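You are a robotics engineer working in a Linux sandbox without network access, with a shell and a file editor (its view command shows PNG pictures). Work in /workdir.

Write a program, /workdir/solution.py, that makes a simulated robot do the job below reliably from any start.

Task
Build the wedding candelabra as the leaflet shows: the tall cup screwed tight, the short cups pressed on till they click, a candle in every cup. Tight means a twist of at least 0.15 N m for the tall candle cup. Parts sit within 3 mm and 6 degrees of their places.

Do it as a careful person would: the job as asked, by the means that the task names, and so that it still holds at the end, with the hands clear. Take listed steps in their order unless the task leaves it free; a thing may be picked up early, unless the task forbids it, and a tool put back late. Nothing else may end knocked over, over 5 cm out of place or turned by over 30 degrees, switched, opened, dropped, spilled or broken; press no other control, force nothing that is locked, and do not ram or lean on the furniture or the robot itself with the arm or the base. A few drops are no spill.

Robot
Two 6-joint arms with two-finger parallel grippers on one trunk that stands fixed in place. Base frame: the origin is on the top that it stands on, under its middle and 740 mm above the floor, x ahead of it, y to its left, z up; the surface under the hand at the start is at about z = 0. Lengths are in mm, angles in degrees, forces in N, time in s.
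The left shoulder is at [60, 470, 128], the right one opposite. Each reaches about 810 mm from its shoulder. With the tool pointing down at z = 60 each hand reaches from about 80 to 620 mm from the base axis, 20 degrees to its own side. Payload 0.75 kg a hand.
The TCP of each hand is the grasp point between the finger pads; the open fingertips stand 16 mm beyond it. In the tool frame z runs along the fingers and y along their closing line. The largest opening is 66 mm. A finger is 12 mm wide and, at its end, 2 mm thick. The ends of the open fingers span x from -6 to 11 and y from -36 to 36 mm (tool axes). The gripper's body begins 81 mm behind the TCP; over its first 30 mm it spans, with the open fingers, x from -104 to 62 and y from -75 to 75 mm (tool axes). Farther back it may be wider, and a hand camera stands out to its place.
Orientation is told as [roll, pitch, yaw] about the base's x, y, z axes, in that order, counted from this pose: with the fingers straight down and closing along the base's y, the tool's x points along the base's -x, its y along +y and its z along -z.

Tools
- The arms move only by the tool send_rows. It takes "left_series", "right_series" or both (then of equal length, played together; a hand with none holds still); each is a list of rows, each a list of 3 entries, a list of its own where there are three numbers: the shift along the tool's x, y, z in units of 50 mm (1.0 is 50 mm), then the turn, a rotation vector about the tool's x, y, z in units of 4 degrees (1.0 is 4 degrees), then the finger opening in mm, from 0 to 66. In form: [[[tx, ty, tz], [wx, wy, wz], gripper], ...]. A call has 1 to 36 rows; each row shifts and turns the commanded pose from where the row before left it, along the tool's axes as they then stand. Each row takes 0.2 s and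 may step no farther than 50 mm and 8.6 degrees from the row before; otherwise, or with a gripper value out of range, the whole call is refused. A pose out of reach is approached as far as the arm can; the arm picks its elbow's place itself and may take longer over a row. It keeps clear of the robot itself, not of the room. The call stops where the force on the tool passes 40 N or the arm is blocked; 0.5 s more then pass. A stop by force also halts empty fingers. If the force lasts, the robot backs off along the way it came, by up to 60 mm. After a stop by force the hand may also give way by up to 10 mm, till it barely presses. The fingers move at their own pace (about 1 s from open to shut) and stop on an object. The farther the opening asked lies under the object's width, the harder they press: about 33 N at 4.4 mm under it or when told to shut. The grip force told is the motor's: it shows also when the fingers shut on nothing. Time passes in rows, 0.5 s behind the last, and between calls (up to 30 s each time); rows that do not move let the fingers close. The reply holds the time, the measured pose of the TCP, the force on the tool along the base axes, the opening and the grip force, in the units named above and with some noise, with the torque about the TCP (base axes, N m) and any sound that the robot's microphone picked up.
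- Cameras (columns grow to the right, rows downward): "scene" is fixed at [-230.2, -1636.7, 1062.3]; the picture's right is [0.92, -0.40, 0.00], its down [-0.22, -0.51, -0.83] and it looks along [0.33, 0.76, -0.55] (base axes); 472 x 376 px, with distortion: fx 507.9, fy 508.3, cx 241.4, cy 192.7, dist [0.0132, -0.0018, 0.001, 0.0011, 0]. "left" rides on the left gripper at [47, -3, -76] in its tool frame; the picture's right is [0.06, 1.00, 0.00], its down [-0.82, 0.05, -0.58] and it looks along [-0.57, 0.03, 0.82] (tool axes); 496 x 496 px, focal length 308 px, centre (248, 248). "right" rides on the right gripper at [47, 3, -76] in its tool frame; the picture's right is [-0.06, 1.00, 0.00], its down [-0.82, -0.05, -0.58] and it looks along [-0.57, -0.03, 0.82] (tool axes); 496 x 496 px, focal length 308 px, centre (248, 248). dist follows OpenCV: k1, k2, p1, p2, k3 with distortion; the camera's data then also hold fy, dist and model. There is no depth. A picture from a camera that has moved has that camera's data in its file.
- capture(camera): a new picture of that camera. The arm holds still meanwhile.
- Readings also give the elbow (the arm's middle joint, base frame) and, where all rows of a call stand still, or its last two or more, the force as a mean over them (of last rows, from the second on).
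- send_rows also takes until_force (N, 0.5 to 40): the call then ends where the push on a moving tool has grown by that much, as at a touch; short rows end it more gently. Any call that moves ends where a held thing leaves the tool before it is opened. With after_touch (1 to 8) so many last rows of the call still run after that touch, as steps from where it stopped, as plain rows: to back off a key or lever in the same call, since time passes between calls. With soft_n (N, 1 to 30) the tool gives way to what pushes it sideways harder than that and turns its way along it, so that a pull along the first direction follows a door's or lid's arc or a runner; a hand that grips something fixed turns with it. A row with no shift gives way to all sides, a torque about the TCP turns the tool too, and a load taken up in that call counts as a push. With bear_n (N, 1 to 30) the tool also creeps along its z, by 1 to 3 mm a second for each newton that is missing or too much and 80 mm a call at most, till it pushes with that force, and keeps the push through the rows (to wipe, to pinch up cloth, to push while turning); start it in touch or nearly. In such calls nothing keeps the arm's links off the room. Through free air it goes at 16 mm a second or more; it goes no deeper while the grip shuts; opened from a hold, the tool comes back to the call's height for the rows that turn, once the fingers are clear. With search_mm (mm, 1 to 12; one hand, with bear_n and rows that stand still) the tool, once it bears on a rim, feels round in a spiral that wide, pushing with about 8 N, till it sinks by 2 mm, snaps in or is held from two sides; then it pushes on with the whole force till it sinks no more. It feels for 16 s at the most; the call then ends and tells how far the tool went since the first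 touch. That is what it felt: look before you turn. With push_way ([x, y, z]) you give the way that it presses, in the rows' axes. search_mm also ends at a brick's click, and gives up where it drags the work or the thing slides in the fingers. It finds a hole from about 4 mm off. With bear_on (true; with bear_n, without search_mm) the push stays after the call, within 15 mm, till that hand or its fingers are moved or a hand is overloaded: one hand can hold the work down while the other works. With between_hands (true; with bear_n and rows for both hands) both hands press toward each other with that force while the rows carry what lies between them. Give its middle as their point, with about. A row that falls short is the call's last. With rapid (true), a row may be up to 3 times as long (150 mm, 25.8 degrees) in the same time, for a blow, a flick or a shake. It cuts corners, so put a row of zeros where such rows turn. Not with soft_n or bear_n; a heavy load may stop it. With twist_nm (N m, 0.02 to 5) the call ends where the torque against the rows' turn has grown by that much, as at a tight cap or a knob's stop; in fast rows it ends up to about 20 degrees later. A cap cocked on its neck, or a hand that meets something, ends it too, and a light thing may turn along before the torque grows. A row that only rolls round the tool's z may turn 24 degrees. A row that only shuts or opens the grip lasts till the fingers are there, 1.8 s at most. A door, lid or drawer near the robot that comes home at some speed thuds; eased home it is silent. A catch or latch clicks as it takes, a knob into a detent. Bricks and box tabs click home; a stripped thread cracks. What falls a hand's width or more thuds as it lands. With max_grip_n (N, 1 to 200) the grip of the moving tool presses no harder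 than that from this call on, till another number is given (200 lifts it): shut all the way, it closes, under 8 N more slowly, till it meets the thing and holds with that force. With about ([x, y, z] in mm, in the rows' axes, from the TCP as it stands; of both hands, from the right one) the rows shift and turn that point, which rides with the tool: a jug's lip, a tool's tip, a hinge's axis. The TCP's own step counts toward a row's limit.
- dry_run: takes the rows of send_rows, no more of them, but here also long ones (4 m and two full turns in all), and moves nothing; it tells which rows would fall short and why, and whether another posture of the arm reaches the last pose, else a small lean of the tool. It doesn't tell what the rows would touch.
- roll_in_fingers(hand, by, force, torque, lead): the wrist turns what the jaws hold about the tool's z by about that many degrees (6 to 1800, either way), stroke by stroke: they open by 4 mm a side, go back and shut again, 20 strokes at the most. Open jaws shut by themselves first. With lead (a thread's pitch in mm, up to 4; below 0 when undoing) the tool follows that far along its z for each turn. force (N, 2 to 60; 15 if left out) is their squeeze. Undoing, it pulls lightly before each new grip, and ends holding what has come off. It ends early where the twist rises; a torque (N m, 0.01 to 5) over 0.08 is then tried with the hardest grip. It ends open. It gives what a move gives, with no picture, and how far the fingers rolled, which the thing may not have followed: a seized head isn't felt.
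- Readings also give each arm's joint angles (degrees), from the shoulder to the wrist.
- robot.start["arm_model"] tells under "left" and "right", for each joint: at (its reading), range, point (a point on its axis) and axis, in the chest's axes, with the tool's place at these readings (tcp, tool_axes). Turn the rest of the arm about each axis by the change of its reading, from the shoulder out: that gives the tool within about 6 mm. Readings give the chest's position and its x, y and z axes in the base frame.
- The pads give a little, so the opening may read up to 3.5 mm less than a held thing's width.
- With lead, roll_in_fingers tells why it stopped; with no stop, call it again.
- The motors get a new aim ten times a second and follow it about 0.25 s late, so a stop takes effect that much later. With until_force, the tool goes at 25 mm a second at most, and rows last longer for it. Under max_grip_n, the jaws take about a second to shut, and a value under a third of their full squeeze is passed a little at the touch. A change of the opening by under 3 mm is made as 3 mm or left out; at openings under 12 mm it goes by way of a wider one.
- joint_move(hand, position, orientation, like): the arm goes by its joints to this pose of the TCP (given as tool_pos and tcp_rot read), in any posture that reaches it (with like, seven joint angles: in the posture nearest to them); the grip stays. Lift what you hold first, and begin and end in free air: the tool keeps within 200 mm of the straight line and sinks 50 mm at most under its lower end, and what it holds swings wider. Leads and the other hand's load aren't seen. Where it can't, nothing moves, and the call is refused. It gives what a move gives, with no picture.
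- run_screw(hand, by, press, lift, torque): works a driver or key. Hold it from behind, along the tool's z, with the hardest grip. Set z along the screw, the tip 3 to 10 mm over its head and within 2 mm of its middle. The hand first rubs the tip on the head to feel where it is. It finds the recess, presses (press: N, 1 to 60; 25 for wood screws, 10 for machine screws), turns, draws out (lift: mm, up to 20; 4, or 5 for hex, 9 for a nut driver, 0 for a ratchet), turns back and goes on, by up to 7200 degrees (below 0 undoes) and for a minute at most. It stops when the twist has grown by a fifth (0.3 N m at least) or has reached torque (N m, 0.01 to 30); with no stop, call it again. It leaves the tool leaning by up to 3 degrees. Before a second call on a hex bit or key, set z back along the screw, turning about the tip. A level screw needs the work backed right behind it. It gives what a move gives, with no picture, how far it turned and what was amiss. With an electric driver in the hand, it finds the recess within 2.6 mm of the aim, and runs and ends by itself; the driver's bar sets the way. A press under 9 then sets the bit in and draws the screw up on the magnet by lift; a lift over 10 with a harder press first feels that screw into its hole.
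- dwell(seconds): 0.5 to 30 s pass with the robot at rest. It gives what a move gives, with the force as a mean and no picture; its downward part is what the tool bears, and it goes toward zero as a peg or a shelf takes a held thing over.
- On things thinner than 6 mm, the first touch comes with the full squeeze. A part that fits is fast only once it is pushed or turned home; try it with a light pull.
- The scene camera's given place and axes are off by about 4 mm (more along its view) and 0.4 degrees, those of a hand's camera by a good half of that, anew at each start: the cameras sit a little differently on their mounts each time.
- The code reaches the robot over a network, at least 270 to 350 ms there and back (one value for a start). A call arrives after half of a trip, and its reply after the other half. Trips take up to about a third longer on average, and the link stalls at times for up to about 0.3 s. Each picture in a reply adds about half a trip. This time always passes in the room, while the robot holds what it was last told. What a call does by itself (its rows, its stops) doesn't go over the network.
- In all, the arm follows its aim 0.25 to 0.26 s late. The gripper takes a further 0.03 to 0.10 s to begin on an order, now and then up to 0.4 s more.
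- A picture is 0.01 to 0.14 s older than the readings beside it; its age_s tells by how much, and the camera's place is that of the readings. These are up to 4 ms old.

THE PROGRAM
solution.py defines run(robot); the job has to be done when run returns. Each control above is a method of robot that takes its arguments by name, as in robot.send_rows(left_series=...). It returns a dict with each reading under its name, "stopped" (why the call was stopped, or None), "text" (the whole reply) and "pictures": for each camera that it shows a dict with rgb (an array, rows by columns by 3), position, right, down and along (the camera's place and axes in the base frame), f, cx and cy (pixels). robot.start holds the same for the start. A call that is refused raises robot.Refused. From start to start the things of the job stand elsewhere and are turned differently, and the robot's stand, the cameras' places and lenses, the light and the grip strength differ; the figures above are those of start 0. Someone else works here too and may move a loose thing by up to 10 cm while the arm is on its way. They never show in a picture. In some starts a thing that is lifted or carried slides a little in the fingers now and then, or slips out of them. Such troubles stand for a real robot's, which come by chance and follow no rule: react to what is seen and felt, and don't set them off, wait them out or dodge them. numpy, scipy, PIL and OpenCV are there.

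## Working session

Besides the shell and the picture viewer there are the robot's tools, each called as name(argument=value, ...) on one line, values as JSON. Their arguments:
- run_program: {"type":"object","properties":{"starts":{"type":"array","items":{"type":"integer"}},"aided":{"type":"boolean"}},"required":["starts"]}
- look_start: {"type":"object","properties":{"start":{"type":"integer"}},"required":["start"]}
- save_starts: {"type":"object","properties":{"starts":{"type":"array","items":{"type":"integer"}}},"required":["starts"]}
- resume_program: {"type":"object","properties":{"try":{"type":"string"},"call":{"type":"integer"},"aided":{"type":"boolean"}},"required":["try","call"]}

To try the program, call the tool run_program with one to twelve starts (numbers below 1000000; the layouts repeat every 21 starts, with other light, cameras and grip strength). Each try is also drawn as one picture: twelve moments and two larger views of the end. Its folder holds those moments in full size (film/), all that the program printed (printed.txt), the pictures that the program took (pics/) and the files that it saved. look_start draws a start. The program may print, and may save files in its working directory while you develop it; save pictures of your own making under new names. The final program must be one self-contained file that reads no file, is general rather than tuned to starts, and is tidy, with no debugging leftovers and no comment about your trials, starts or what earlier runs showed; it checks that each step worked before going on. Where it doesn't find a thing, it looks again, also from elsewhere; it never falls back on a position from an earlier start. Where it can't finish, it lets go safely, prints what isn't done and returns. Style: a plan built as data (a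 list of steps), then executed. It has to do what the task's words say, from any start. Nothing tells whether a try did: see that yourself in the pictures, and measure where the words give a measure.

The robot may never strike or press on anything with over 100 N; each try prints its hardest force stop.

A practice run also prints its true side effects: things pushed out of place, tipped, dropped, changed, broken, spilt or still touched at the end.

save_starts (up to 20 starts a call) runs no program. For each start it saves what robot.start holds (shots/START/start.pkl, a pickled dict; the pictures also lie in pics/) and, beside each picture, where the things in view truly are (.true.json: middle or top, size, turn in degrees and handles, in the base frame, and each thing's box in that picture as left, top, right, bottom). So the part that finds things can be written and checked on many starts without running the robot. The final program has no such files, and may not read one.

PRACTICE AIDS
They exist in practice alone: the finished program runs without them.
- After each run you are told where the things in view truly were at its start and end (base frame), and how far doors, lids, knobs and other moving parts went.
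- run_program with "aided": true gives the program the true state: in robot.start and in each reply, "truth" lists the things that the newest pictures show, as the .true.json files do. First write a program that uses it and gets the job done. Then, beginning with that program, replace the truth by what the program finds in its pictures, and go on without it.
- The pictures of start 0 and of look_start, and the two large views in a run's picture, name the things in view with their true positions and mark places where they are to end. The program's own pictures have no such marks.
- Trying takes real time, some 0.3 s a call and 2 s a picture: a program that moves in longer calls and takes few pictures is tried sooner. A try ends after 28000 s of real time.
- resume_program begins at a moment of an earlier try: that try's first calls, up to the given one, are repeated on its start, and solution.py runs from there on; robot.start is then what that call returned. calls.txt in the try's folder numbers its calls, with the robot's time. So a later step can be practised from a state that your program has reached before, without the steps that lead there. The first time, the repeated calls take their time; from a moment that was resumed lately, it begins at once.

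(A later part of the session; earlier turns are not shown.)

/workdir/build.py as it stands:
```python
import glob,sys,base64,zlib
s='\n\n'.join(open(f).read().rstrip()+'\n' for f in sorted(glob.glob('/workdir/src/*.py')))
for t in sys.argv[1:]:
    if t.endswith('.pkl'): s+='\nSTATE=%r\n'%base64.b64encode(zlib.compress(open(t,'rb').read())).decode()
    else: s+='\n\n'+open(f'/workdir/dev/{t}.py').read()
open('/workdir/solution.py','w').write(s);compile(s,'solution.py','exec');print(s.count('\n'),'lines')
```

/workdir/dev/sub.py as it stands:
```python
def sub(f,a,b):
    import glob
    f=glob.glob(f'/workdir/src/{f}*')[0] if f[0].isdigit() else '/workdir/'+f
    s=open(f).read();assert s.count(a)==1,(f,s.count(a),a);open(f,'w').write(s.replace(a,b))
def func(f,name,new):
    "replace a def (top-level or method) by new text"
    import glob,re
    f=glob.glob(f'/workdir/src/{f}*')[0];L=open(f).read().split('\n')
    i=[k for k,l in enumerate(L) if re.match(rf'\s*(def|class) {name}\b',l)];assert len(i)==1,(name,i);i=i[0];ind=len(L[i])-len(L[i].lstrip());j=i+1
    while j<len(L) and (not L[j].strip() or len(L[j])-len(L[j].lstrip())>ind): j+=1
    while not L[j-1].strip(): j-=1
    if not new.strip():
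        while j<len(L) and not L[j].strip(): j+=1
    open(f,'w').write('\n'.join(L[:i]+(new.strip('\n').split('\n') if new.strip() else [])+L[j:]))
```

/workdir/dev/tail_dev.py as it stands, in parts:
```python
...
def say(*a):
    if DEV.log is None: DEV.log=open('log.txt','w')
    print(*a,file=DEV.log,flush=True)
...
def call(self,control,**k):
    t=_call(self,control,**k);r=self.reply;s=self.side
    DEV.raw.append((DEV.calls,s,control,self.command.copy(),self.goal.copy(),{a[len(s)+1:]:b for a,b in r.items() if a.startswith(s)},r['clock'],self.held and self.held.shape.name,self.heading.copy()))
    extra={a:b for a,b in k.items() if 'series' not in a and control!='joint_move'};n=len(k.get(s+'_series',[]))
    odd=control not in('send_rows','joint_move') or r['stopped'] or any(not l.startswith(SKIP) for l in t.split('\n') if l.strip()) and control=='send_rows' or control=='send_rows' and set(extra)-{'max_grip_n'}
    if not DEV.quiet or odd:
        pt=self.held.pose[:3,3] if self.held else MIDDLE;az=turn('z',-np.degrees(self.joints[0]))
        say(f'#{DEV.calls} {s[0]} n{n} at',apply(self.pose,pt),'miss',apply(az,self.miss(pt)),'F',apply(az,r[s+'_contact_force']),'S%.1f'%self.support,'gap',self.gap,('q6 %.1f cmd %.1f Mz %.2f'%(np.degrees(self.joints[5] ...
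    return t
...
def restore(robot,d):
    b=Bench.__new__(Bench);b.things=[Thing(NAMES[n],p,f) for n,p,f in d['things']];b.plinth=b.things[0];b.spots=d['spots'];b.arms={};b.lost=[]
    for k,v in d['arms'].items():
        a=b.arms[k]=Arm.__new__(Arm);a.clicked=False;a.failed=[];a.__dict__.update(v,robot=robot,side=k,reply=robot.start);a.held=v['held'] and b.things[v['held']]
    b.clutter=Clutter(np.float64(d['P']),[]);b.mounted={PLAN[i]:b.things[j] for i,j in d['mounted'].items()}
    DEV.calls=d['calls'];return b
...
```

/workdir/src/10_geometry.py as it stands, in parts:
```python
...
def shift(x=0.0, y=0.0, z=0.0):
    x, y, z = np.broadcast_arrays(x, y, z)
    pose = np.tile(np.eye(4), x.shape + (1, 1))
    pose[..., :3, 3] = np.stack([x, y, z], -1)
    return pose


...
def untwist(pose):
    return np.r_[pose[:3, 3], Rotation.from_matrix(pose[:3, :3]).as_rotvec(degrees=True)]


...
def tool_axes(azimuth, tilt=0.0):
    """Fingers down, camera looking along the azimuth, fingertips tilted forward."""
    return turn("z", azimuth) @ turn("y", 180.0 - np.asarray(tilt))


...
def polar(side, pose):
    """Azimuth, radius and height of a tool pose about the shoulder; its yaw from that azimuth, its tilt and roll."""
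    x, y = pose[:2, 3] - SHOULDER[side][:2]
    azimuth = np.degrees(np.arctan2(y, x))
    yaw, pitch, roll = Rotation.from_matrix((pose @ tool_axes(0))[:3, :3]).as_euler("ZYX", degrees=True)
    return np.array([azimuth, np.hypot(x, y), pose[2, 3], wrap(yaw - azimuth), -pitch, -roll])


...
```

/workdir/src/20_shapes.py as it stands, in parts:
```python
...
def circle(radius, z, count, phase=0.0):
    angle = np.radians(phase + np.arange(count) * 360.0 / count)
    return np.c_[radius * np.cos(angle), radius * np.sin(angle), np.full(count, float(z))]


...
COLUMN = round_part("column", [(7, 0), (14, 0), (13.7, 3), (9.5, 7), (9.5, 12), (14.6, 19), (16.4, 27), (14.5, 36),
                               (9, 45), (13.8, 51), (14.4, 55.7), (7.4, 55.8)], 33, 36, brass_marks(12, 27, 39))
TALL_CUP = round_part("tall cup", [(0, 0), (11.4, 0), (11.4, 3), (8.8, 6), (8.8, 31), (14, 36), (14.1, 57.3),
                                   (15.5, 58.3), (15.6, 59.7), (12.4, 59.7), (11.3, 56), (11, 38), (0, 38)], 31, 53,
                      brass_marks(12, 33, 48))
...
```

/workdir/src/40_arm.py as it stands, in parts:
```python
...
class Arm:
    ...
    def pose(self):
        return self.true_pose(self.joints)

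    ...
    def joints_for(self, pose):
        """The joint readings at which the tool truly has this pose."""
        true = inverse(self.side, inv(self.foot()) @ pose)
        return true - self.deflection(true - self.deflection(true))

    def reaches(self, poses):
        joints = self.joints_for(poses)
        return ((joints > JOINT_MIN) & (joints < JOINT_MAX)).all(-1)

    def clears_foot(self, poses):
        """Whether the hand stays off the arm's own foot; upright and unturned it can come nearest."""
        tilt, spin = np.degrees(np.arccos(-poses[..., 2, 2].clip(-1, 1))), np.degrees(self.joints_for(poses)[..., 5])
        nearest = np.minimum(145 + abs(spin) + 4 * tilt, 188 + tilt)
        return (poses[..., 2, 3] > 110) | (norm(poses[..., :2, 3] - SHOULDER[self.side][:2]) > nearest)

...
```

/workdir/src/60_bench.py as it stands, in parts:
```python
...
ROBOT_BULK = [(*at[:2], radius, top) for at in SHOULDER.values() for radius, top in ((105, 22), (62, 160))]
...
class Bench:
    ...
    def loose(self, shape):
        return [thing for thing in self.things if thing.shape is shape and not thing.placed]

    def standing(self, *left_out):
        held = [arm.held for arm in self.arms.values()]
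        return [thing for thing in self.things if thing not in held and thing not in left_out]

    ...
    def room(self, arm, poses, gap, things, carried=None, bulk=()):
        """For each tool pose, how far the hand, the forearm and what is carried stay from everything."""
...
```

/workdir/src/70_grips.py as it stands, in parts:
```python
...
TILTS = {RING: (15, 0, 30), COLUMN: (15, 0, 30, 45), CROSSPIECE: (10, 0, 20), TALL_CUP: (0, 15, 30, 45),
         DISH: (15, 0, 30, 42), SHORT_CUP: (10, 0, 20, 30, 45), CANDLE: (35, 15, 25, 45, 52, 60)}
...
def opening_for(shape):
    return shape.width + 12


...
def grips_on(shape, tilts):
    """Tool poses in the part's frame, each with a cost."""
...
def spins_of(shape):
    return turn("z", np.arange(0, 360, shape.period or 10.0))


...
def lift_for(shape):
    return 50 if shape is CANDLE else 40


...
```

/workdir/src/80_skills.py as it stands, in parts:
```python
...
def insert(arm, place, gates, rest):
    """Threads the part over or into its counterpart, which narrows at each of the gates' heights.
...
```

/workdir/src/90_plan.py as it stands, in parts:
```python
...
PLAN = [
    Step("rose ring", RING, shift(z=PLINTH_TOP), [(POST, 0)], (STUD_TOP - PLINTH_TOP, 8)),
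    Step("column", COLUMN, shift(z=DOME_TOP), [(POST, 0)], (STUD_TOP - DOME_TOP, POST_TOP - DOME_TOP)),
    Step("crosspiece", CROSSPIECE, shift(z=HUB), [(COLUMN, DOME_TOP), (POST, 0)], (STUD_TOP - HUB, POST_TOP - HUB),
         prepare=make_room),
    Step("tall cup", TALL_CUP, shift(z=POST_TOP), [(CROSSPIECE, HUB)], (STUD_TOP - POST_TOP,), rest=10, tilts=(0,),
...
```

```bash
cd /workdir; cat >> dev/tail_dev.py <<'E'
def wrap_fn(name,fmt):
    f=globals()[name]
    def g(*a,**k):
        say('>>',name,fmt(*a,**k) if fmt else '');return f(*a,**k)
    g.__name__=name;globals()[name]=g
wrap_fn('take',lambda b,m:f"{m.thing.shape.name} {m.arm.side} {m.thing.pose[:3,3]} {polar(m.arm.side,m.thing.pose@m.spin@m.grip)} -> {polar(m.arm.side,m.place@m.grip)} cost {m.cost:.1f}")
wrap_fn('insert',lambda a,p,g,r:f"{a.held.shape.name} {p[:3,3]} held {untwist(a.held.pose@tool_axes(0))}")
wrap_fn('let_go',lambda a,p:f"{a.held.shape.name} at {p[:3,3]} off {(a.pose@a.held.pose)[:3,3]-p[:3,3]}")
for n in('set_down','back_off','press_home','sight_seat','screw_tight','confirm','put_aside'): wrap_fn(n,None)
for s in PLAN:
    if s.fasten: s.fasten=globals()[s.fasten.__name__]
_print=print
def print(*a,**k):
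    if 'file' not in k: say('!!',*a)
    _print(*a,**k)
E
python3 - <<'E'
import sys;sys.path.insert(0,'/workdir/dev')
from sub import *
T='dev/tail_dev.py'
sub(T,"""if self.held and self.held.shape is TALL_CUP else '')""","""if abs(r[s+'_moment'][2])>.2 or 'twist_nm' in k else '')""")
sub(T,"""or control=='send_rows' and set(extra)-{'max_grip_n'}""","")
E
python3 build.py tail_dev tail_all; grep -n "mounted" dev/tail_dev.py | cut -c1-80; python3 -c "import solution"
```

```text
1815 lines
55:        things=[(t.shape.name,t.pose,t.placed) for t in b.things],P=np.float1
62:    b.clutter=Clutter(np.float64(d['P']),[]);b.mounted={PLAN[i]:b.things[j] f
```

run_program(starts=[2,4,5,6,7,8,9,10], aided=true)

```text
start 2: the program ran to its end; ended at 1977 s after 1248 calls; force stops 0; side effects: none; picture: runs/022_start2/film.png
truly, at the start (base frame, mm): marble plinth middle [361.0, -117.0, 58.0], turned -91.0 degrees; rose ring middle [447.0, -305.0, 19.0], turned -90.0 degrees; candelabra column middle [420.0, -439.0, 28.0], turned 94.0 degrees; candelabra crosspiece middle [234.0, -333.0, 18.0], turned -14.0 degrees; drip dish middle [143.0, -21.0, 7.0], turned -138.0 degrees; drip dish middle [162.0, 118.0, 7.0], turned -74.0 degrees; drip dish middle [230.0, -125.0, 7.0], turned -10.0 degrees; drip dish middle [358.0, 191.0, 7.0], turned -90.0 degrees; dinner candle middle [476.0, -3.0, 63.0], turned -90.0 degrees; dinner candle middle [476.0, 47.0, 63.0], turned -90.0 degrees; dinner candle middle [476.0, 97.0, 63.0], turned -90.0 degrees; dinner candle middle [475.0, 147.0, 63.0], turned -90.0 degrees; dinner candle middle [475.0, 197.0, 63.0], turned -90.0 degrees; tall candle cup middle [338.0, -531.0, 30.0], turned 150.0 degrees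; short candle cup middle [215.0, -53.0, 20.0], turned -179.0 degrees; short candle cup middle [489.0, -147.0, 20.0], turned -26.0 degrees
truly, at the end (base frame, mm): marble plinth middle [364.0, -118.0, 58.0], turned -94.0 degrees; rose ring middle [365.0, -117.0, 43.0], turned -93.0 degrees; candelabra column middle [365.0, -118.0, 62.0], turned 138.0 degrees; candelabra crosspiece middle [364.0, -118.0, 108.0], turned -4.0 degrees; drip dish middle [358.0, -202.0, 118.0], turned 168.0 degrees; drip dish middle [370.0, -33.0, 118.0], turned -84.0 degrees; drip dish middle [449.0, -124.0, 118.0], turned -3.0 degrees; drip dish middle [278.0, -112.0, 118.0], turned -135.0 degrees; dinner candle middle [449.0, -124.0, 189.0], turned -94.0 degrees; dinner candle middle [364.0, -118.0, 198.0], turned -115.0 degrees; dinner candle middle [279.0, -112.0, 189.0], turned -132.0 degrees; dinner candle middle [358.0, -203.0, 189.0], turned -164.0 degrees; dinner candle middle [370.0, -33.0, 189.0], turned -123.0 degrees; tall candle cup middle [364.0, -118.0, 135.0], turned -176.0 degrees; short candle cup middle [358.0, -202.0, 136.0], turned -139.0 degrees; short candle cup middle [448.0, -123.0, 136.0], turned -25.0 degrees
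middle candle: the right arm finds no clear way

start 4: the program ran to its end; ended at 690 s after 448 calls; force stops 0; side effects: none; picture: runs/022_start4/film.png
truly, at the start (base frame, mm): marble plinth middle [360.0, -130.0, 58.0], turned -90.0 degrees; rose ring middle [455.0, -315.0, 19.0], turned -90.0 degrees; candelabra column middle [397.0, -509.0, 28.0], turned -35.0 degrees; candelabra crosspiece middle [276.0, -319.0, 18.0], turned -33.0 degrees; drip dish middle [324.0, -1.0, 7.0], turned 52.0 degrees; drip dish middle [209.0, -90.0, 7.0], turned -21.0 degrees; drip dish middle [558.0, 169.0, 7.0], turned 0.0 degrees; drip dish middle [144.0, 127.0, 7.0], turned 85.0 degrees; dinner candle middle [431.0, -3.0, 63.0], turned -88.0 degrees; dinner candle middle [430.0, 47.0, 63.0], turned -88.0 degrees; dinner candle middle [428.0, 97.0, 63.0], turned -88.0 degrees; dinner candle middle [427.0, 147.0, 63.0], turned -88.0 degrees; dinner candle middle [425.0, 197.0, 63.0], turned -88.0 degrees; tall candle cup middle [193.0, -541.0, 30.0], turned 100.0 degrees; short candle cup middle [136.0, -29.0, 20.0], turned 95.0 degrees; short candle cup middle [474.0, -158.0, 20.0], turned -59.0 degrees
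truly, at the end (base frame, mm): marble plinth middle [362.0, -128.0, 58.0], turned -90.0 degrees; rose ring middle [362.0, -127.0, 43.0], turned -90.0 degrees; candelabra column middle [361.0, -128.0, 62.0], turned 25.0 degrees; candelabra crosspiece middle [362.0, -127.0, 108.0], turned 0.0 degrees; drip dish middle [324.0, -1.0, 7.0], turned 52.0 degrees; drip dish middle [209.0, -90.0, 7.0], turned -21.0 degrees; drip dish middle [558.0, 169.0, 7.0], turned 0.0 degrees; drip dish middle [144.0, 127.0, 7.0], turned 85.0 degrees; dinner candle middle [431.0, -3.0, 63.0], turned -88.0 degrees; dinner candle middle [430.0, 47.0, 63.0], turned -88.0 degrees; dinner candle middle [428.0, 97.0, 63.0], turned -88.0 degrees; dinner candle middle [427.0, 147.0, 63.0], turned -88.0 degrees; dinner candle middle [425.0, 197.0, 63.0], turned -88.0 degrees; tall candle cup middle [193.0, -541.0, 30.0], turned 100.0 degrees; short candle cup middle [136.0, -29.0, 20.0], turned 95.0 degrees; short candle cup middle [419.0, -419.0, 20.0], turned -79.0 degrees
tall cup: no hand can bring a tall cup to its place
tall cup: no hand can bring a tall cup to its place
tall cup: no hand can bring a tall cup to its place
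tall cup: no hand can bring a tall cup to its place
tall cup: no hand can bring a tall cup to its place
tall cup: no hand can bring a tall cup to its place
tall cup: no hand can bring a tall cup to its place
Giving up: the tall cup cannot be put in its place. Not done: tall cup, far drip dish, left drip dish, right drip dish, near drip dish, far short cup, left short cup, right short cup, near short cup, far candle, left candle, middle candle, right candle, near candle.

start 5: the program ran to its end; ended at 2138 s after 1278 calls; force stops 0; side effects: none; picture: runs/022_start5/film.png
truly, at the start (base frame, mm): marble plinth middle [343.0, -123.0, 58.0], turned -86.0 degrees; rose ring middle [455.0, -315.0, 19.0], turned -90.0 degrees; candelabra column middle [285.0, -523.0, 28.0], turned -119.0 degrees; candelabra crosspiece middle [264.0, -318.0, 18.0], turned -40.0 degrees; drip dish middle [140.0, 128.0, 7.0], turned 138.0 degrees; drip dish middle [209.0, 1.0, 7.0], turned -85.0 degrees; drip dish middle [574.0, 180.0, 7.0], turned -55.0 degrees; drip dish middle [465.0, -91.0, 7.0], turned -30.0 degrees; dinner candle middle [442.0, 18.0, 63.0], turned -81.0 degrees; dinner candle middle [434.0, 67.0, 63.0], turned -81.0 degrees; dinner candle middle [426.0, 117.0, 63.0], turned -81.0 degrees; dinner candle middle [417.0, 166.0, 63.0], turned -81.0 degrees; dinner candle middle [409.0, 215.0, 63.0], turned -81.0 degrees; tall candle cup middle [352.0, -488.0, 30.0], turned -82.0 degrees; short candle cup middle [446.0, -163.0, 20.0], turned -169.0 degrees; short candle cup middle [238.0, -72.0, 20.0], turned 103.0 degrees
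truly, at the end (base frame, mm): marble plinth middle [343.0, -126.0, 58.0], turned -88.0 degrees; rose ring middle [343.0, -124.0, 43.0], turned -88.0 degrees; candelabra column middle [344.0, -126.0, 62.0], turned -86.0 degrees; candelabra crosspiece middle [343.0, -125.0, 108.0], turned 2.0 degrees; drip dish middle [347.0, -210.0, 118.0], turned 111.0 degrees; drip dish middle [340.0, -40.0, 118.0], turned -103.0 degrees; drip dish middle [259.0, -129.0, 118.0], turned -62.0 degrees; drip dish middle [428.0, -121.0, 118.0], turned -35.0 degrees; dinner candle middle [428.0, -121.0, 189.0], turned -98.0 degrees; dinner candle middle [339.0, -40.0, 189.0], turned -89.0 degrees; dinner candle middle [342.0, -125.0, 198.0], turned -69.0 degrees; dinner candle middle [417.0, 166.0, 63.0], turned -81.0 degrees; dinner candle middle [409.0, 215.0, 63.0], turned -81.0 degrees; tall candle cup middle [343.0, -126.0, 135.0], turned -57.0 degrees; short candle cup middle [347.0, -210.0, 136.0], turned -145.0 degrees; short candle cup middle [340.0, -40.0, 136.0], turned 161.0 degrees
right candle: the candle is not where it was
right candle: the candle is not where it was
right candle: the candle is not where it was
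right candle: the candle is not where it was
right candle: the candle is not where it was
right candle: the candle is not where it was
right candle: the candle is not where it was
Giving up: the right candle cannot be put in its place. Not done: right candle, near candle.

start 6: the program ran to its end; ended at 1806 s after 1183 calls; force stops 0; side effects: none; picture: runs/022_start6/film.png
truly, at the start (base frame, mm): marble plinth middle [360.0, -230.0, 58.0], turned -90.0 degrees; rose ring middle [455.0, -415.0, 19.0], turned -90.0 degrees; candelabra column middle [123.0, -624.0, 28.0], turned 73.0 degrees; candelabra crosspiece middle [282.0, -418.0, 18.0], turned -47.0 degrees; drip dish middle [200.0, 119.0, 7.0], turned 92.0 degrees; drip dish middle [231.0, -94.0, 7.0], turned 17.0 degrees; drip dish middle [332.0, 50.0, 7.0], turned -136.0 degrees; dinner candle middle [476.0, -110.0, 63.0], turned -75.0 degrees; dinner candle middle [463.0, -62.0, 63.0], turned -75.0 degrees; dinner candle middle [451.0, -13.0, 63.0], turned -75.0 degrees; dinner candle middle [438.0, 35.0, 63.0], turned -75.0 degrees; dinner candle middle [425.0, 83.0, 63.0], turned -75.0 degrees; tall candle cup middle [384.0, -628.0, 30.0], turned -67.0 degrees; short candle cup middle [511.0, -535.0, 20.0], turned -153.0 degrees; short candle cup middle [203.0, 4.0, 20.0], turned -79.0 degrees; short candle cup middle [341.0, -111.0, 20.0], turned -104.0 degrees
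truly, at the end (base frame, mm): marble plinth middle [362.0, -228.0, 58.0], turned -90.0 degrees; rose ring middle [363.0, -228.0, 43.0], turned -90.0 degrees; candelabra column middle [363.0, -228.0, 62.0], turned -177.0 degrees; candelabra crosspiece middle [363.0, -228.0, 108.0], turned 0.0 degrees; drip dish middle [448.0, -228.0, 118.0], turned -120.0 degrees; drip dish middle [277.0, -227.0, 118.0], turned 62.0 degrees; drip dish middle [362.0, -313.0, 118.0], turned -2.0 degrees; drip dish middle [363.0, -142.0, 118.0], turned -146.0 degrees; dinner candle middle [447.0, -228.0, 189.0], turned -116.0 degrees; dinner candle middle [363.0, -142.0, 189.0], turned -96.0 degrees; dinner candle middle [362.0, -229.0, 198.0], turned -126.0 degrees; dinner candle middle [362.0, -312.0, 189.0], turned -96.0 degrees; dinner candle middle [277.0, -227.0, 189.0], turned -85.0 degrees; tall candle cup middle [362.0, -228.0, 135.0], turned -20.0 degrees; short candle cup middle [362.0, -313.0, 136.0], turned -114.0 degrees; short candle cup middle [278.0, -227.0, 136.0], turned -96.0 degrees

start 7: the program ran to its end; ended at 1774 s after 1146 calls; force stops 0; side effects: none; picture: runs/022_start7/film.png
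truly, at the start (base frame, mm): marble plinth middle [354.0, -316.0, 58.0], turned -93.0 degrees; rose ring middle [455.0, -515.0, 19.0], turned -90.0 degrees; candelabra column middle [175.0, -707.0, 28.0], turned -132.0 degrees; candelabra crosspiece middle [278.0, -538.0, 18.0], turned -64.0 degrees; drip dish middle [255.0, -171.0, 7.0], turned -10.0 degrees; drip dish middle [258.0, -24.0, 7.0], turned 98.0 degrees; drip dish middle [102.0, -201.0, 7.0], turned -68.0 degrees; drip dish middle [41.0, -109.0, 7.0], turned 171.0 degrees; dinner candle middle [468.0, -182.0, 63.0], turned -80.0 degrees; dinner candle middle [459.0, -132.0, 63.0], turned -80.0 degrees; dinner candle middle [450.0, -83.0, 63.0], turned -80.0 degrees; dinner candle middle [441.0, -34.0, 63.0], turned -80.0 degrees; dinner candle middle [433.0, 15.0, 63.0], turned -80.0 degrees; tall candle cup middle [521.0, -651.0, 30.0], turned -31.0 degrees; short candle cup middle [154.0, -349.0, 20.0], turned -20.0 degrees; short candle cup middle [227.0, -272.0, 20.0], turned 74.0 degrees
truly, at the end (base frame, mm): marble plinth middle [352.0, -317.0, 58.0], turned -94.0 degrees; rose ring middle [353.0, -317.0, 43.0], turned -93.0 degrees; candelabra column middle [352.0, -316.0, 62.0], turned -10.0 degrees; candelabra crosspiece middle [352.0, -317.0, 108.0], turned -4.0 degrees; drip dish middle [347.0, -402.0, 118.0], turned -14.0 degrees; drip dish middle [358.0, -232.0, 118.0], turned 76.0 degrees; drip dish middle [436.0, -323.0, 118.0], turned -111.0 degrees; drip dish middle [268.0, -311.0, 118.0], turned 143.0 degrees; dinner candle middle [437.0, -323.0, 189.0], turned -125.0 degrees; dinner candle middle [358.0, -233.0, 189.0], turned -94.0 degrees; dinner candle middle [351.0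, -317.0, 198.0], turned -93.0 degrees; dinner candle middle [347.0, -403.0, 189.0], turned -122.0 degrees; dinner candle middle [267.0, -311.0, 189.0], turned -94.0 degrees; tall candle cup middle [352.0, -317.0, 135.0], turned -4.0 degrees; short candle cup middle [267.0, -312.0, 136.0], turned -41.0 degrees; short candle cup middle [358.0, -232.0, 136.0], turned 59.0 degrees
column: the column is not where it was

start 8: the program ran to its end; ended at 394 s after 232 calls; force stops 0; side effects: none; picture: runs/022_start8/film.png
truly, at the start (base frame, mm): marble plinth middle [330.0, -211.0, 58.0], turned -90.0 degrees; rose ring middle [455.0, -415.0, 19.0], turned -90.0 degrees; candelabra column middle [502.0, -529.0, 28.0], turned 106.0 degrees; candelabra crosspiece middle [264.0, -437.0, 18.0], turned -32.0 degrees; drip dish middle [127.0, -114.0, 7.0], turned -131.0 degrees; drip dish middle [195.0, 105.0, 7.0], turned 0.0 degrees; drip dish middle [376.0, -93.0, 7.0], turned 154.0 degrees; drip dish middle [350.0, 94.0, 7.0], turned -97.0 degrees; dinner candle middle [457.0, -114.0, 63.0], turned -90.0 degrees; dinner candle middle [457.0, -64.0, 63.0], turned -90.0 degrees; dinner candle middle [457.0, -14.0, 63.0], turned -90.0 degrees; dinner candle middle [457.0, 36.0, 63.0], turned -90.0 degrees; dinner candle middle [457.0, 86.0, 63.0], turned -90.0 degrees; tall candle cup middle [480.0, -590.0, 30.0], turned 81.0 degrees; short candle cup middle [314.0, -8.0, 20.0], turned -107.0 degrees; short candle cup middle [165.0, -193.0, 20.0], turned 177.0 degrees
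truly, at the end (base frame, mm): marble plinth middle [331.0, -211.0, 58.0], turned -90.0 degrees; rose ring middle [331.0, -210.0, 43.0], turned -91.0 degrees; candelabra column middle [502.0, -529.0, 28.0], turned 106.0 degrees; candelabra crosspiece middle [264.0, -437.0, 18.0], turned -32.0 degrees; drip dish middle [127.0, -114.0, 7.0], turned -131.0 degrees; drip dish middle [195.0, 105.0, 7.0], turned 0.0 degrees; drip dish middle [376.0, -93.0, 7.0], turned 154.0 degrees; drip dish middle [350.0, 94.0, 7.0], turned -97.0 degrees; dinner candle middle [457.0, -114.0, 63.0], turned -90.0 degrees; dinner candle middle [457.0, -64.0, 63.0], turned -90.0 degrees; dinner candle middle [457.0, -14.0, 63.0], turned -90.0 degrees; dinner candle middle [457.0, 36.0, 63.0], turned -90.0 degrees; dinner candle middle [457.0, 86.0, 63.0], turned -90.0 degrees; tall candle cup middle [480.0, -590.0, 30.0], turned 81.0 degrees; short candle cup middle [314.0, -8.0, 20.0], turned -107.0 degrees; short candle cup middle [165.0, -193.0, 20.0], turned 177.0 degrees
column: no hand can bring a column to its place
column: no hand can bring a column to its place
column: no hand can bring a column to its place
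column: no hand can bring a column to its place
column: no hand can bring a column to its place
column: no hand can bring a column to its place
column: no hand can bring a column to its place
Giving up: the column cannot be put in its place. Not done: column, crosspiece, tall cup, far drip dish, left drip dish, right drip dish, near drip dish, far short cup, left short cup, right short cup, near short cup, far candle, left candle, middle candle, right candle, near candle.

start 9: the program ran to its end; ended at 1720 s after 1152 calls; force stops 0; side effects: none; picture: runs/022_start9/film.png
truly, at the start (base frame, mm): marble plinth middle [356.0, -319.0, 58.0], turned -87.0 degrees; rose ring middle [455.0, -515.0, 19.0], turned -90.0 degrees; candelabra column middle [254.0, -725.0, 28.0], turned 42.0 degrees; candelabra crosspiece middle [253.0, -533.0, 18.0], turned -58.0 degrees; drip dish middle [63.0, -176.0, 7.0], turned 172.0 degrees; drip dish middle [146.0, 6.0, 7.0], turned 144.0 degrees; drip dish middle [169.0, -325.0, 7.0], turned 42.0 degrees; drip dish middle [543.0, -7.0, 7.0], turned 165.0 degrees; dinner candle middle [439.0, -166.0, 63.0], turned -83.0 degrees; dinner candle middle [433.0, -117.0, 63.0], turned -83.0 degrees; dinner candle middle [427.0, -67.0, 63.0], turned -83.0 degrees; dinner candle middle [421.0, -17.0, 63.0], turned -83.0 degrees; dinner candle middle [414.0, 32.0, 63.0], turned -83.0 degrees; tall candle cup middle [500.0, -634.0, 30.0], turned -113.0 degrees; short candle cup middle [465.0, -269.0, 20.0], turned -158.0 degrees; short candle cup middle [234.0, -203.0, 20.0], turned 129.0 degrees
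truly, at the end (base frame, mm): marble plinth middle [357.0, -318.0, 58.0], turned -88.0 degrees; rose ring middle [358.0, -319.0, 43.0], turned -86.0 degrees; candelabra column middle [357.0, -318.0, 62.0], turned 125.0 degrees; candelabra crosspiece middle [357.0, -318.0, 108.0], turned 2.0 degrees; drip dish middle [355.0, -233.0, 118.0], turned 122.0 degrees; drip dish middle [443.0, -316.0, 118.0], turned 107.0 degrees; drip dish middle [360.0, -404.0, 118.0], turned 42.0 degrees; drip dish middle [273.0, -321.0, 118.0], turned 159.0 degrees; dinner candle middle [442.0, -316.0, 189.0], turned -131.0 degrees; dinner candle middle [354.0, -234.0, 189.0], turned -91.0 degrees; dinner candle middle [356.0, -318.0, 198.0], turned -112.0 degrees; dinner candle middle [360.0, -404.0, 189.0], turned -121.0 degrees; dinner candle middle [272.0, -321.0, 189.0], turned -102.0 degrees; tall candle cup middle [357.0, -318.0, 135.0], turned -96.0 degrees; short candle cup middle [442.0, -315.0, 136.0], turned -159.0 degrees; short candle cup middle [272.0, -322.0, 136.0], turned 51.0 degrees

start 10: the program ran to its end; ended at 1757 s after 1184 calls; force stops 0; side effects: cb candle is still touched; picture: runs/022_start10/film.png
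truly, at the start (base frame, mm): marble plinth middle [353.0, -136.0, 58.0], turned -90.0 degrees; rose ring middle [431.0, -338.0, 19.0], turned 179.0 degrees; candelabra column middle [497.0, -457.0, 28.0], turned -82.0 degrees; candelabra crosspiece middle [229.0, -359.0, 18.0], turned 3.0 degrees; drip dish middle [227.0, -69.0, 7.0], turned 71.0 degrees; drip dish middle [148.0, 57.0, 7.0], turned -113.0 degrees; drip dish middle [242.0, 100.0, 7.0], turned 80.0 degrees; dinner candle middle [486.0, -5.0, 63.0], turned -84.0 degrees; dinner candle middle [481.0, 45.0, 63.0], turned -84.0 degrees; dinner candle middle [476.0, 95.0, 63.0], turned -84.0 degrees; dinner candle middle [470.0, 145.0, 63.0], turned -84.0 degrees; dinner candle middle [465.0, 194.0, 63.0], turned -84.0 degrees; tall candle cup middle [269.0, -527.0, 30.0], turned -14.0 degrees; short candle cup middle [202.0, -180.0, 20.0], turned 109.0 degrees; short candle cup middle [472.0, -133.0, 20.0], turned 101.0 degrees; short candle cup middle [381.0, -29.0, 20.0], turned -59.0 degrees
truly, at the end (base frame, mm): marble plinth middle [352.0, -139.0, 58.0], turned -91.0 degrees; rose ring middle [353.0, -139.0, 43.0], turned 179.0 degrees; candelabra column middle [351.0, -138.0, 62.0], turned -16.0 degrees; candelabra crosspiece middle [352.0, -139.0, 108.0], turned 0.0 degrees; drip dish middle [352.0, -224.0, 118.0], turned 121.0 degrees; drip dish middle [267.0, -137.0, 118.0], turned 127.0 degrees; drip dish middle [353.0, -53.0, 118.0], turned -144.0 degrees; drip dish middle [437.0, -139.0, 118.0], turned 51.0 degrees; dinner candle middle [352.0, -54.0, 189.0], turned -86.0 degrees; dinner candle middle [328.0, -565.0, 271.0], turned -128.0 degrees; dinner candle middle [464.0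, 193.0, 63.0], turned -84.0 degrees; tall candle cup middle [352.0, -139.0, 135.0], turned -14.0 degrees; short candle cup middle [267.0, -138.0, 136.0], turned 131.0 degrees; short candle cup middle [351.0, -224.0, 136.0], turned 101.0 degrees; short candle cup middle [353.0, -54.0, 136.0], turned -89.0 degrees; short candle cup middle [437.0, -139.0, 136.0], turned -25.0 degrees
near drip dish: the right arm finds no clear way
middle candle: the tall cup is not seen where the candle belongs
middle candle: the tall cup is not seen where the candle belongs
right candle: the short cup is not seen where the candle belongs
right candle: the short cup is not seen where the candle belongs
right candle: there is no free spot for the candle
right candle: the short cup is not seen where the candle belongs
right candle: there is no free spot for the candle
right candle: the short cup is not seen where the candle belongs
right candle: there is no free spot for the candle
Giving up: the right candle cannot be put in its place. Not done: right candle, near candle.
```

```bash
cd /workdir; f=runs/022_start10/log.txt; grep -n "STEP 1[2-6]\|!!" $f | head -8; awk '/STEP 12/{c=1} c' $f | grep -v "^#[0-9]* [rl] n" | sed 's/lean/l/; s/yaw.*//' | cut -c1-175 | sed -n '1,75p' | grep -v "^   fit.* candle q0.[6-9]"
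```

```text
651:!! near drip dish: the right arm finds no clear way
1084:STEP 12 far candle clock 1400.0
1150:STEP 13 left candle clock 1462.5
1216:STEP 14 middle candle clock 1527.3
1248:!! middle candle: the tall cup is not seen where the candle belongs
1262:!! middle candle: the tall cup is not seen where the candle belongs
1359:STEP 15 right candle clock 1673.2
1394:!! right candle: the short cup is not seen where the candle belongs
STEP 12 far candle clock 1400.0
>> take candle right [482.5  -6.9   8.0] [ 47.6 630.1  84.5   2.4  25.0  -0.0] -> [ 41.4 501.7 209.2  -1.9  25.0  -0.0] cost 0.5
#935 look ('ner candle', [486.0, -5.0, 63.0], -84.0, 0) ('ner candle', [481.0, 45.0, 63.0], -84.0, 0) ('ner candle', [476.0, 95.0, 63.0], -84.0, 0)
>> sight_seat 
#950 look ('ner candle', [485.0, -5.0, 104.0], -84.0, 2) ('ner candle', [481.0, 45.0, 63.0], -84.0, 0) ('ner candle', [476.0, 95.0, 63.0], -84.0, 0)
#952 look ('ner candle', [391.0, -117.0, 227.0], -94.0, 1) ('rose ring', [353.0, -139.0, 43.0], 179.0, 0) ('ble plinth', [352.0, -139.0, 58.0], -91.0, 0)
#954 look ('ner candle', [451.0, -188.0, 230.0], -94.0, 1) ('drip dish', [437.0, -139.0, 118.0], 51.0, 0) ('drip dish', [352.0, -224.0, 118.0], 121.0, 0)
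#956 look ('ner candle', [435.0, -139.0, 235.0], -94.0, 2) ('drip dish', [437.0, -139.0, 118.0], 51.0, 0) ('rose ring', [353.0, -139.0, 43.0], 179.0, 0)
   fit168 short cup q0.84 d [-1.2 -1.4  0.7  0.0 -0.0 -0.0] at [ 432.4 -141.4  116.7] l 0.0 
>> insert candle [ 432.4 -141.4  133.4] held [29.7 -0.7 66.8  0.0 23.1 -0.0]
>> let_go candle at [ 432.4 -141.4  133.4] off [ 1.7  1.1 -1.0]
>> confirm 
#980 look ('ner candle', [436.0, -140.0, 189.0], -94.0, 0) ('drip dish', [437.0, -139.0, 118.0], 51.0, 0) ('rose ring', [353.0, -139.0, 43.0], 179.0, 0)
== state 12 at call 980
STEP 13 left candle clock 1462.5
>> take candle right [477.3  42.9   8.0] [ 50.9 664.0  85.0  -0.9  35.0  -0.0] -> [ 55.1 509.2 209.7  -5.6  35.0  -0.0] cost 0.2
#983 look ('ner candle', [481.0, 45.0, 63.0], -84.0, 0) ('ner candle', [476.0, 95.0, 63.0], -84.0, 0) ('ner candle', [470.0, 145.0, 63.0], -84.0, 0)
>> sight_seat 
#1000 look ('ner candle', [481.0, 45.0, 103.0], -83.0, 2) ('ner candle', [476.0, 95.0, 63.0], -84.0, 0) ('ner candle', [470.0, 145.0, 63.0], -84.0, 0)
#1002 look ('ner candle', [363.0, -112.0, 232.0], -84.0, 1) ('bra column', [351.0, -138.0, 62.0], -16.0, 0) ('rose ring', [353.0, -139.0, 43.0], 179.0, 0)
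#1004 look ('ner candle', [293.0, -52.0, 232.0], -84.0, 1) ('drip dish', [353.0, -53.0, 118.0], -144.0, 0) ('drip dish', [267.0, -137.0, 118.0], 127.0, 0)
#1006 look ('drip dish', [353.0, -53.0, 118.0], -144.0, 0) ('ner candle', [354.0, -54.0, 237.0], -84.0, 1) ('bra column', [351.0, -138.0, 62.0], -16.0, 0)
   fit179 short cup q0.91 d [-1.1 -1.5  1.1  0.0 -0.0 -0.0] at [348.2 -55.9 117.1] l 0.0 
>> insert candle [348.2 -55.9 133.8] held [48.7 -1.0 63.8  0.5 35.1 -0.2]
>> let_go candle at [348.2 -55.9 133.8] off [ 1.9  1.2 -0.4]
>> confirm 
#1028 look ('drip dish', [353.0, -53.0, 118.0], -144.0, 0) ('ner candle', [353.0, -54.0, 189.0], -85.0, 0) ('bra column', [351.0, -138.0, 62.0], -16.0, 0)
== state 13 at call 1028
STEP 14 middle candle clock 1527.3
>> take candle right [472.0  92.5   8.0] [ 53.8 699.3  85.8  16.2  52.0  -0.0] -> [ 48.9 441.0 219.5   0.7  52.0  -0.0] cost 2.8
#1031 look ('ner candle', [476.0, 95.0, 63.0], -84.0, 0) ('ner candle', [470.0, 145.0, 63.0], -84.0, 0) ('ner candle', [465.0, 194.0, 63.0], -84.0, 0)
   fit181 candle q0.50 d [-0.6 -0.7 -0.0 -0.0 -0.0  0.0] at [471.4  91.8   8.0] l 0.0 
>> sight_seat 
#1048 look ('ner candle', [475.0, 95.0, 98.0], -85.0, 1) ('ner candle', [470.0, 145.0, 63.0], -84.0, 0) ('ner candle', [465.0, 194.0, 63.0], -84.0, 0)
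#1051 look ('bra column', [351.0, -138.0, 62.0], -16.0, 0) ('ner candle', [352.0, -136.0, 240.0], -107.0, 1) ('ble plinth', [352.0, -139.0, 58.0], -91.0, 0)
   fit186 tall cup q0.00 d [ 0.0 -0.0  0.0  0.0  0.0 -0.0] at [ 348.7 -139.4  104.0] l 0.0 
!! middle candle: the tall cup is not seen where the candle belongs
>> back_off 
>> sight_seat 
#1055 look ('bra column', [351.0, -138.0, 62.0], -16.0, 0) ('ner candle', [353.0, -137.0, 237.0], -107.0, 1) ('ble plinth', [352.0, -139.0, 58.0], -91.0, 0)
#1057 look ('bra column', [351.0, -138.0, 62.0], -16.0, 0) ('ble plinth', [352.0, -139.0, 58.0], -91.0, 0) ('crosspiece', [352.0, -139.0, 108.0], 0.0, 0)
   fit191 tall cup q0.00 d [ 0.0 -0.0  0.0  0.0  0.0 -0.0] at [ 348.7 -139.4  104.0] l 0.0 
!! middle candle: the tall cup is not seen where the candle belongs
>> back_off 
>> put_aside 
>> set_down 
#1062 look ('ner candle', [222.0, -31.0, 91.0], -137.0, 1) ('drip dish', [267.0, -137.0, 118.0], 127.0, 0) ('candle cup', [267.0, -138.0, 136.0], 131.0, 0)
```

View /workdir/runs/022_start10/film.png

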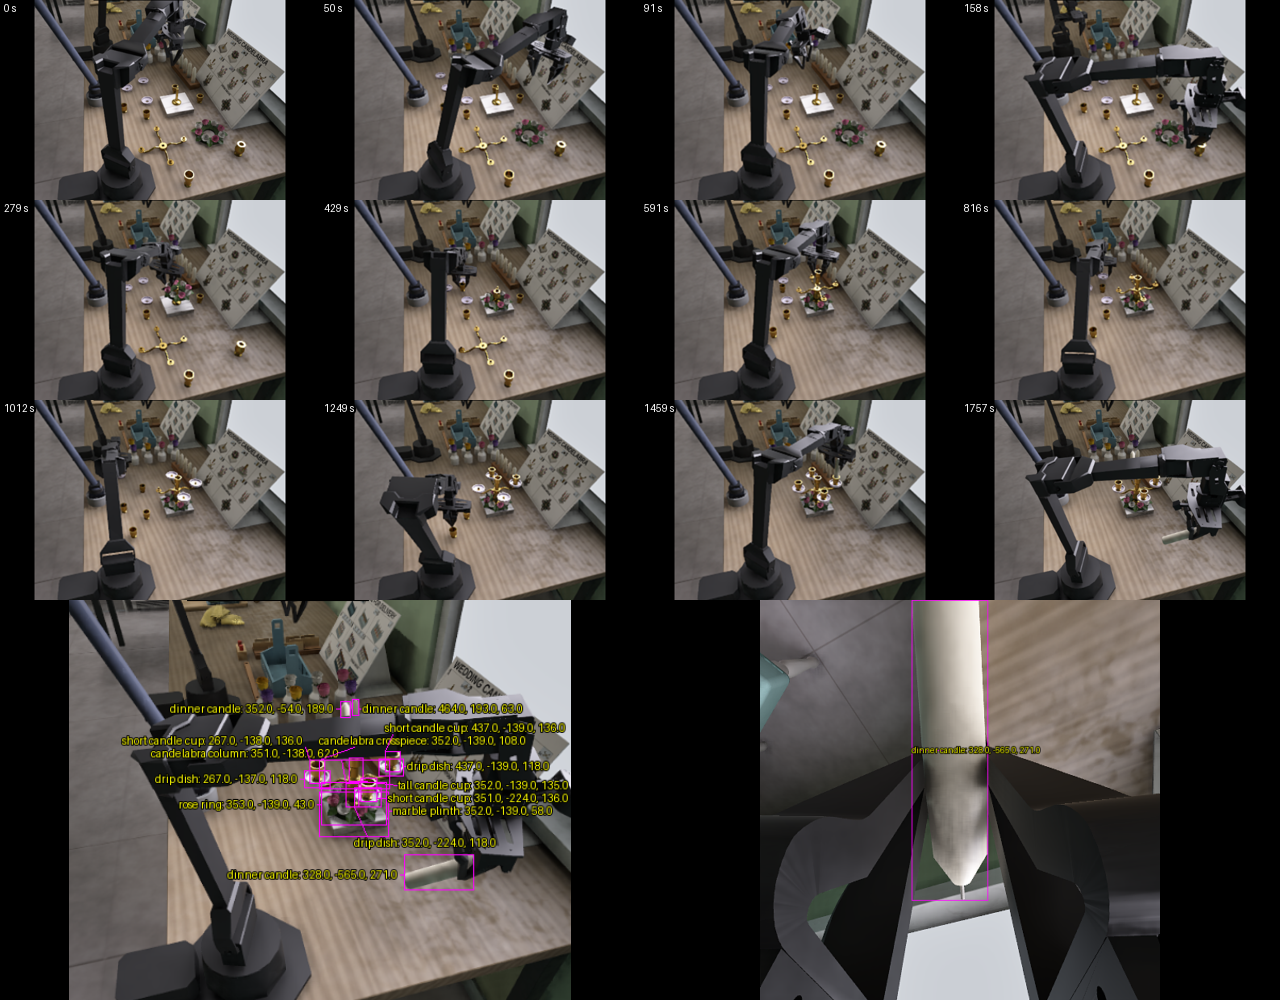

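```bash
cd /workdir; grep -A1 ">> take candle" runs/022_start5/log.txt | grep take | tail -8 | cut -c9-150; grep -h -B3 "no clear way" runs/022_start{2,10}/log.txt | cut -c1-170; cat > dev/load.py <<'E'
import sys,pickle,glob,numpy as np
src='\n\n'.join(open(f).read() for f in sorted(glob.glob('/workdir/src/*.py')))+open('/workdir/dev/tail_dev.py').read()
exec(compile(src,'sol','exec'),globals())
say=lambda *a:None
class R: start={}
def load(run,name):
    return restore(R,pickle.load(open(f'/workdir/runs/{run}/state_{name}.pkl','rb')))
def why(b,thing,tilts=None,sides=('right',)):
    sh=thing.shape
    for side in sides:
      a=b.arms[side]
      for (g,c) in grips_on(sh,tilts or TILTS[sh]):
        P=thing.pose@spins_of(sh)@g;ok=a.reaches(P)&a.reaches(shift(z=lift_for(sh))@P);f=a.clears_foot(P)
        rm=b.room(a,P,opening_for(sh),b.standing(thing));cl=b.clutter;b.clutter=None;r2=b.room(a,P,opening_for(sh),b.standing(thing));b.clutter=cl
        sp=np.degrees(a.joints_for(P)[:,5])
        _print(side,'tilt %.0f'%polar(side,P[0])[4],' '.join('%.0f:%s%.0f/%.0f'%(sp[i],'' if f[i] else 'F',rm[i],r2[i]) for i in np.argsort(sp) if ok[i] and abs(sp[i])<115))
def plot(b,name):
    H=(b.clutter.distances<0).sum(2)*5;im=cv2.applyColorMap(np.uint8(np.clip(H,0,255)),cv2.COLORMAP_JET);im[H==0]=40
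    im=cv2.resize(im,None,fx=4,fy=4,interpolation=cv2.INTER_NEAREST);px=lambda x,y:(int((y+900)*.8),int((x+250)*.8))
    for s in b.spots: cv2.circle(im,px(*s),1,(0,160,0),-1)
    for t in b.things:
        for x,y,r,h in t.bulk: cv2.circle(im,px(x,y),int(r*.8),(255,255,255),1)
    for x,y,r,h in ROBOT_BULK: cv2.circle(im,px(x,y),int(r*.8),(0,0,255),1)
    cv2.imwrite(name,im[140:,60:1080][::-1,::-1])
E
python3 - <<'E'
import sys;sys.path.insert(0,'/workdir/dev')
from load import *
from load import _print
b=load('022_start4','2');why(b,b.loose(TALL_CUP)[0]);_print(b.loose(TALL_CUP)[0].xy)
b=load('022_start8','0');why(b,b.loose(COLUMN)[0]);plot(b,'view/a.png')
E
```

```text
candle right [423.3 120.2   8.0] [ 58.3 695.1  85.8 -18.3  52.0  -0.0] -> [ 51.1 450.4 219.5   1.4  52.0  -0.0] cost 1.7
candle right [414.7 169.6   8.0] [ 61.0 733.1  86.0 -11.0  60.0  -0.0] -> [ 42.8 390.3 210.7   9.7  60.0  -0.0] cost 3.3
candle right [414.6 169.8   8.0] [ 61.0 733.2  86.0 -11.0  60.0  -0.0] -> [ 42.6 391.3 210.7  11.2  60.0   0.0] cost 3.4
candle right [414.9 169.5   8.0] [ 60.9 733.1  86.0 -10.9  60.0  -0.0] -> [ 42.7 390.8 210.7  10.7  60.0   0.0] cost 3.4
candle right [414.7 169.6   8.0] [ 61.0 733.1  86.0 -11.0  60.0  -0.0] -> [ 42.6 391.9 210.7  11.7  60.0  -0.0] cost 3.4
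candle right [414.7 169.7   8.0] [ 61.0 733.2  86.0 -11.0  60.0  -0.0] -> [ 42.6 391.9 210.7  11.8  60.0   0.0] cost 3.5
candle right [414.6 169.8   8.0] [ 61.0 733.2  86.0 -11.0  60.0  -0.0] -> [ 42.5 392.1 210.7  11.9  60.0   0.0] cost 3.5
candle right [414.7 169.8   8.0] [ 61.0 733.3  86.0 -11.0  60.0  -0.0] -> [ 42.5 392.0 210.7  11.8  60.0   0.0] cost 3.5
>> take candle right [473.7  47.6   8.0] [ 51.4 665.3  85.0  18.6  35.0   0.0] -> [ 49.5 468.0 218.7  -3.3  35.0   0.0] cost 1.5
#1050 l n36 at [361.5 517.4 299.1] miss [ 5.2 -5.6 19.1] F [ 4.7 -1.1  2.3] S0.2 gap 30.0   
#1051 l n5 at [354.8 521.3 279.7] miss [-0.7 -0.7 -0.3] F [ 5.0 -0.2  3.7] S0.5 gap 30.0   
!! middle candle: the right arm finds no clear way
--
== state 6 at call 613
STEP 7 near drip dish clock 988.3
>> take drip dish right [125.5 181.8   0.0] [ 84.2 658.1  19.8  -4.2  30.0  -0.0] -> [ 58.3 391.8 130.8 -18.7  30.0  -0.0] cost 0.8
!! near drip dish: the right arm finds no clear way
right tilt -0 -108:F4/4 -98:F6/6 -88:F8/8 -78:F5/5 -68:F4/4 -58:F6/6 -48:F11/11 -38:F17/17 -28:F11/11 -18:F8/8 -8:F8/8 2:F9/9 12:F8/8 22:F9/9 32:F13/13 42:F16/16 52:F9/9 62:F5/5 72:F4/4 82:F6/6 92:F8/8 102:F5/5 112:F4/4
right tilt 15 -108:F5/5 -98:F-2/-2 -88:F-7/-7 -77:F-8/-8 -64:F-4/-4 -49:F-3/-3 -33:F-10/-10 -16:F-12/-12 2:F-11/-11 21:F-12/-12 38:F-8/-8 54:F-1/-1 68:F-5/-5 81:F-8/-8 92:F-6/-6 103:F-0/-0 112:F6/6
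right tilt 30 -111:F-15/-15 -100:F-15/-15 105:F-15/-15 115:F-15/-15
right tilt 45 
[ 186.9 -539.2]
right tilt 15 -108:-8/23 -99:-8/23 -90:-8/23 -80:-5/23 -70:-5/23 -60:-5/19 -48:-1/13 -36:-0/9 -23:-0/5 -9:-0/4 5:-4/5 19:-6/6 33:-12/6 46:-12/8 58:-12/11 69:-8/16 80:-10/21 90:-8/26 99:-8/32 108:-8/35
right tilt -0 -115:-8/21 -105:-8/27 -95:-8/32 -85:-8/36 -75:-8/36 -65:-2/36 -55:-2/33 -45:-2/27 -35:-0/22 -25:-0/16 -15:-0/12 -5:-0/8 5:-0/7 15:-0/6 24:-5/5 34:-12/5 44:-12/5 54:-12/8 64:-12/12 74:-8/18 84:-8/24 94:-8/30 104:-8/36 114:-8/31
right tilt 30 -112:-8/3 -105:-8/4 -98:-5/3 -91:-8/5 -83:-5/7 -73:-2/4 -60:-2/2 -44:-2/-0 -21:-8/1 8:-8/4 35:-14/6 56:-12/8 71:-12/11 82:-12/16 92:-8/21 100:-8/25 107:-8/28 113:-8/32
right tilt 45 -113:-8/-3 -110:-5/-4 -109:-8/-3 -108:-7/-7 -108:-7/-7 114:-12/15 114:-12/10
```

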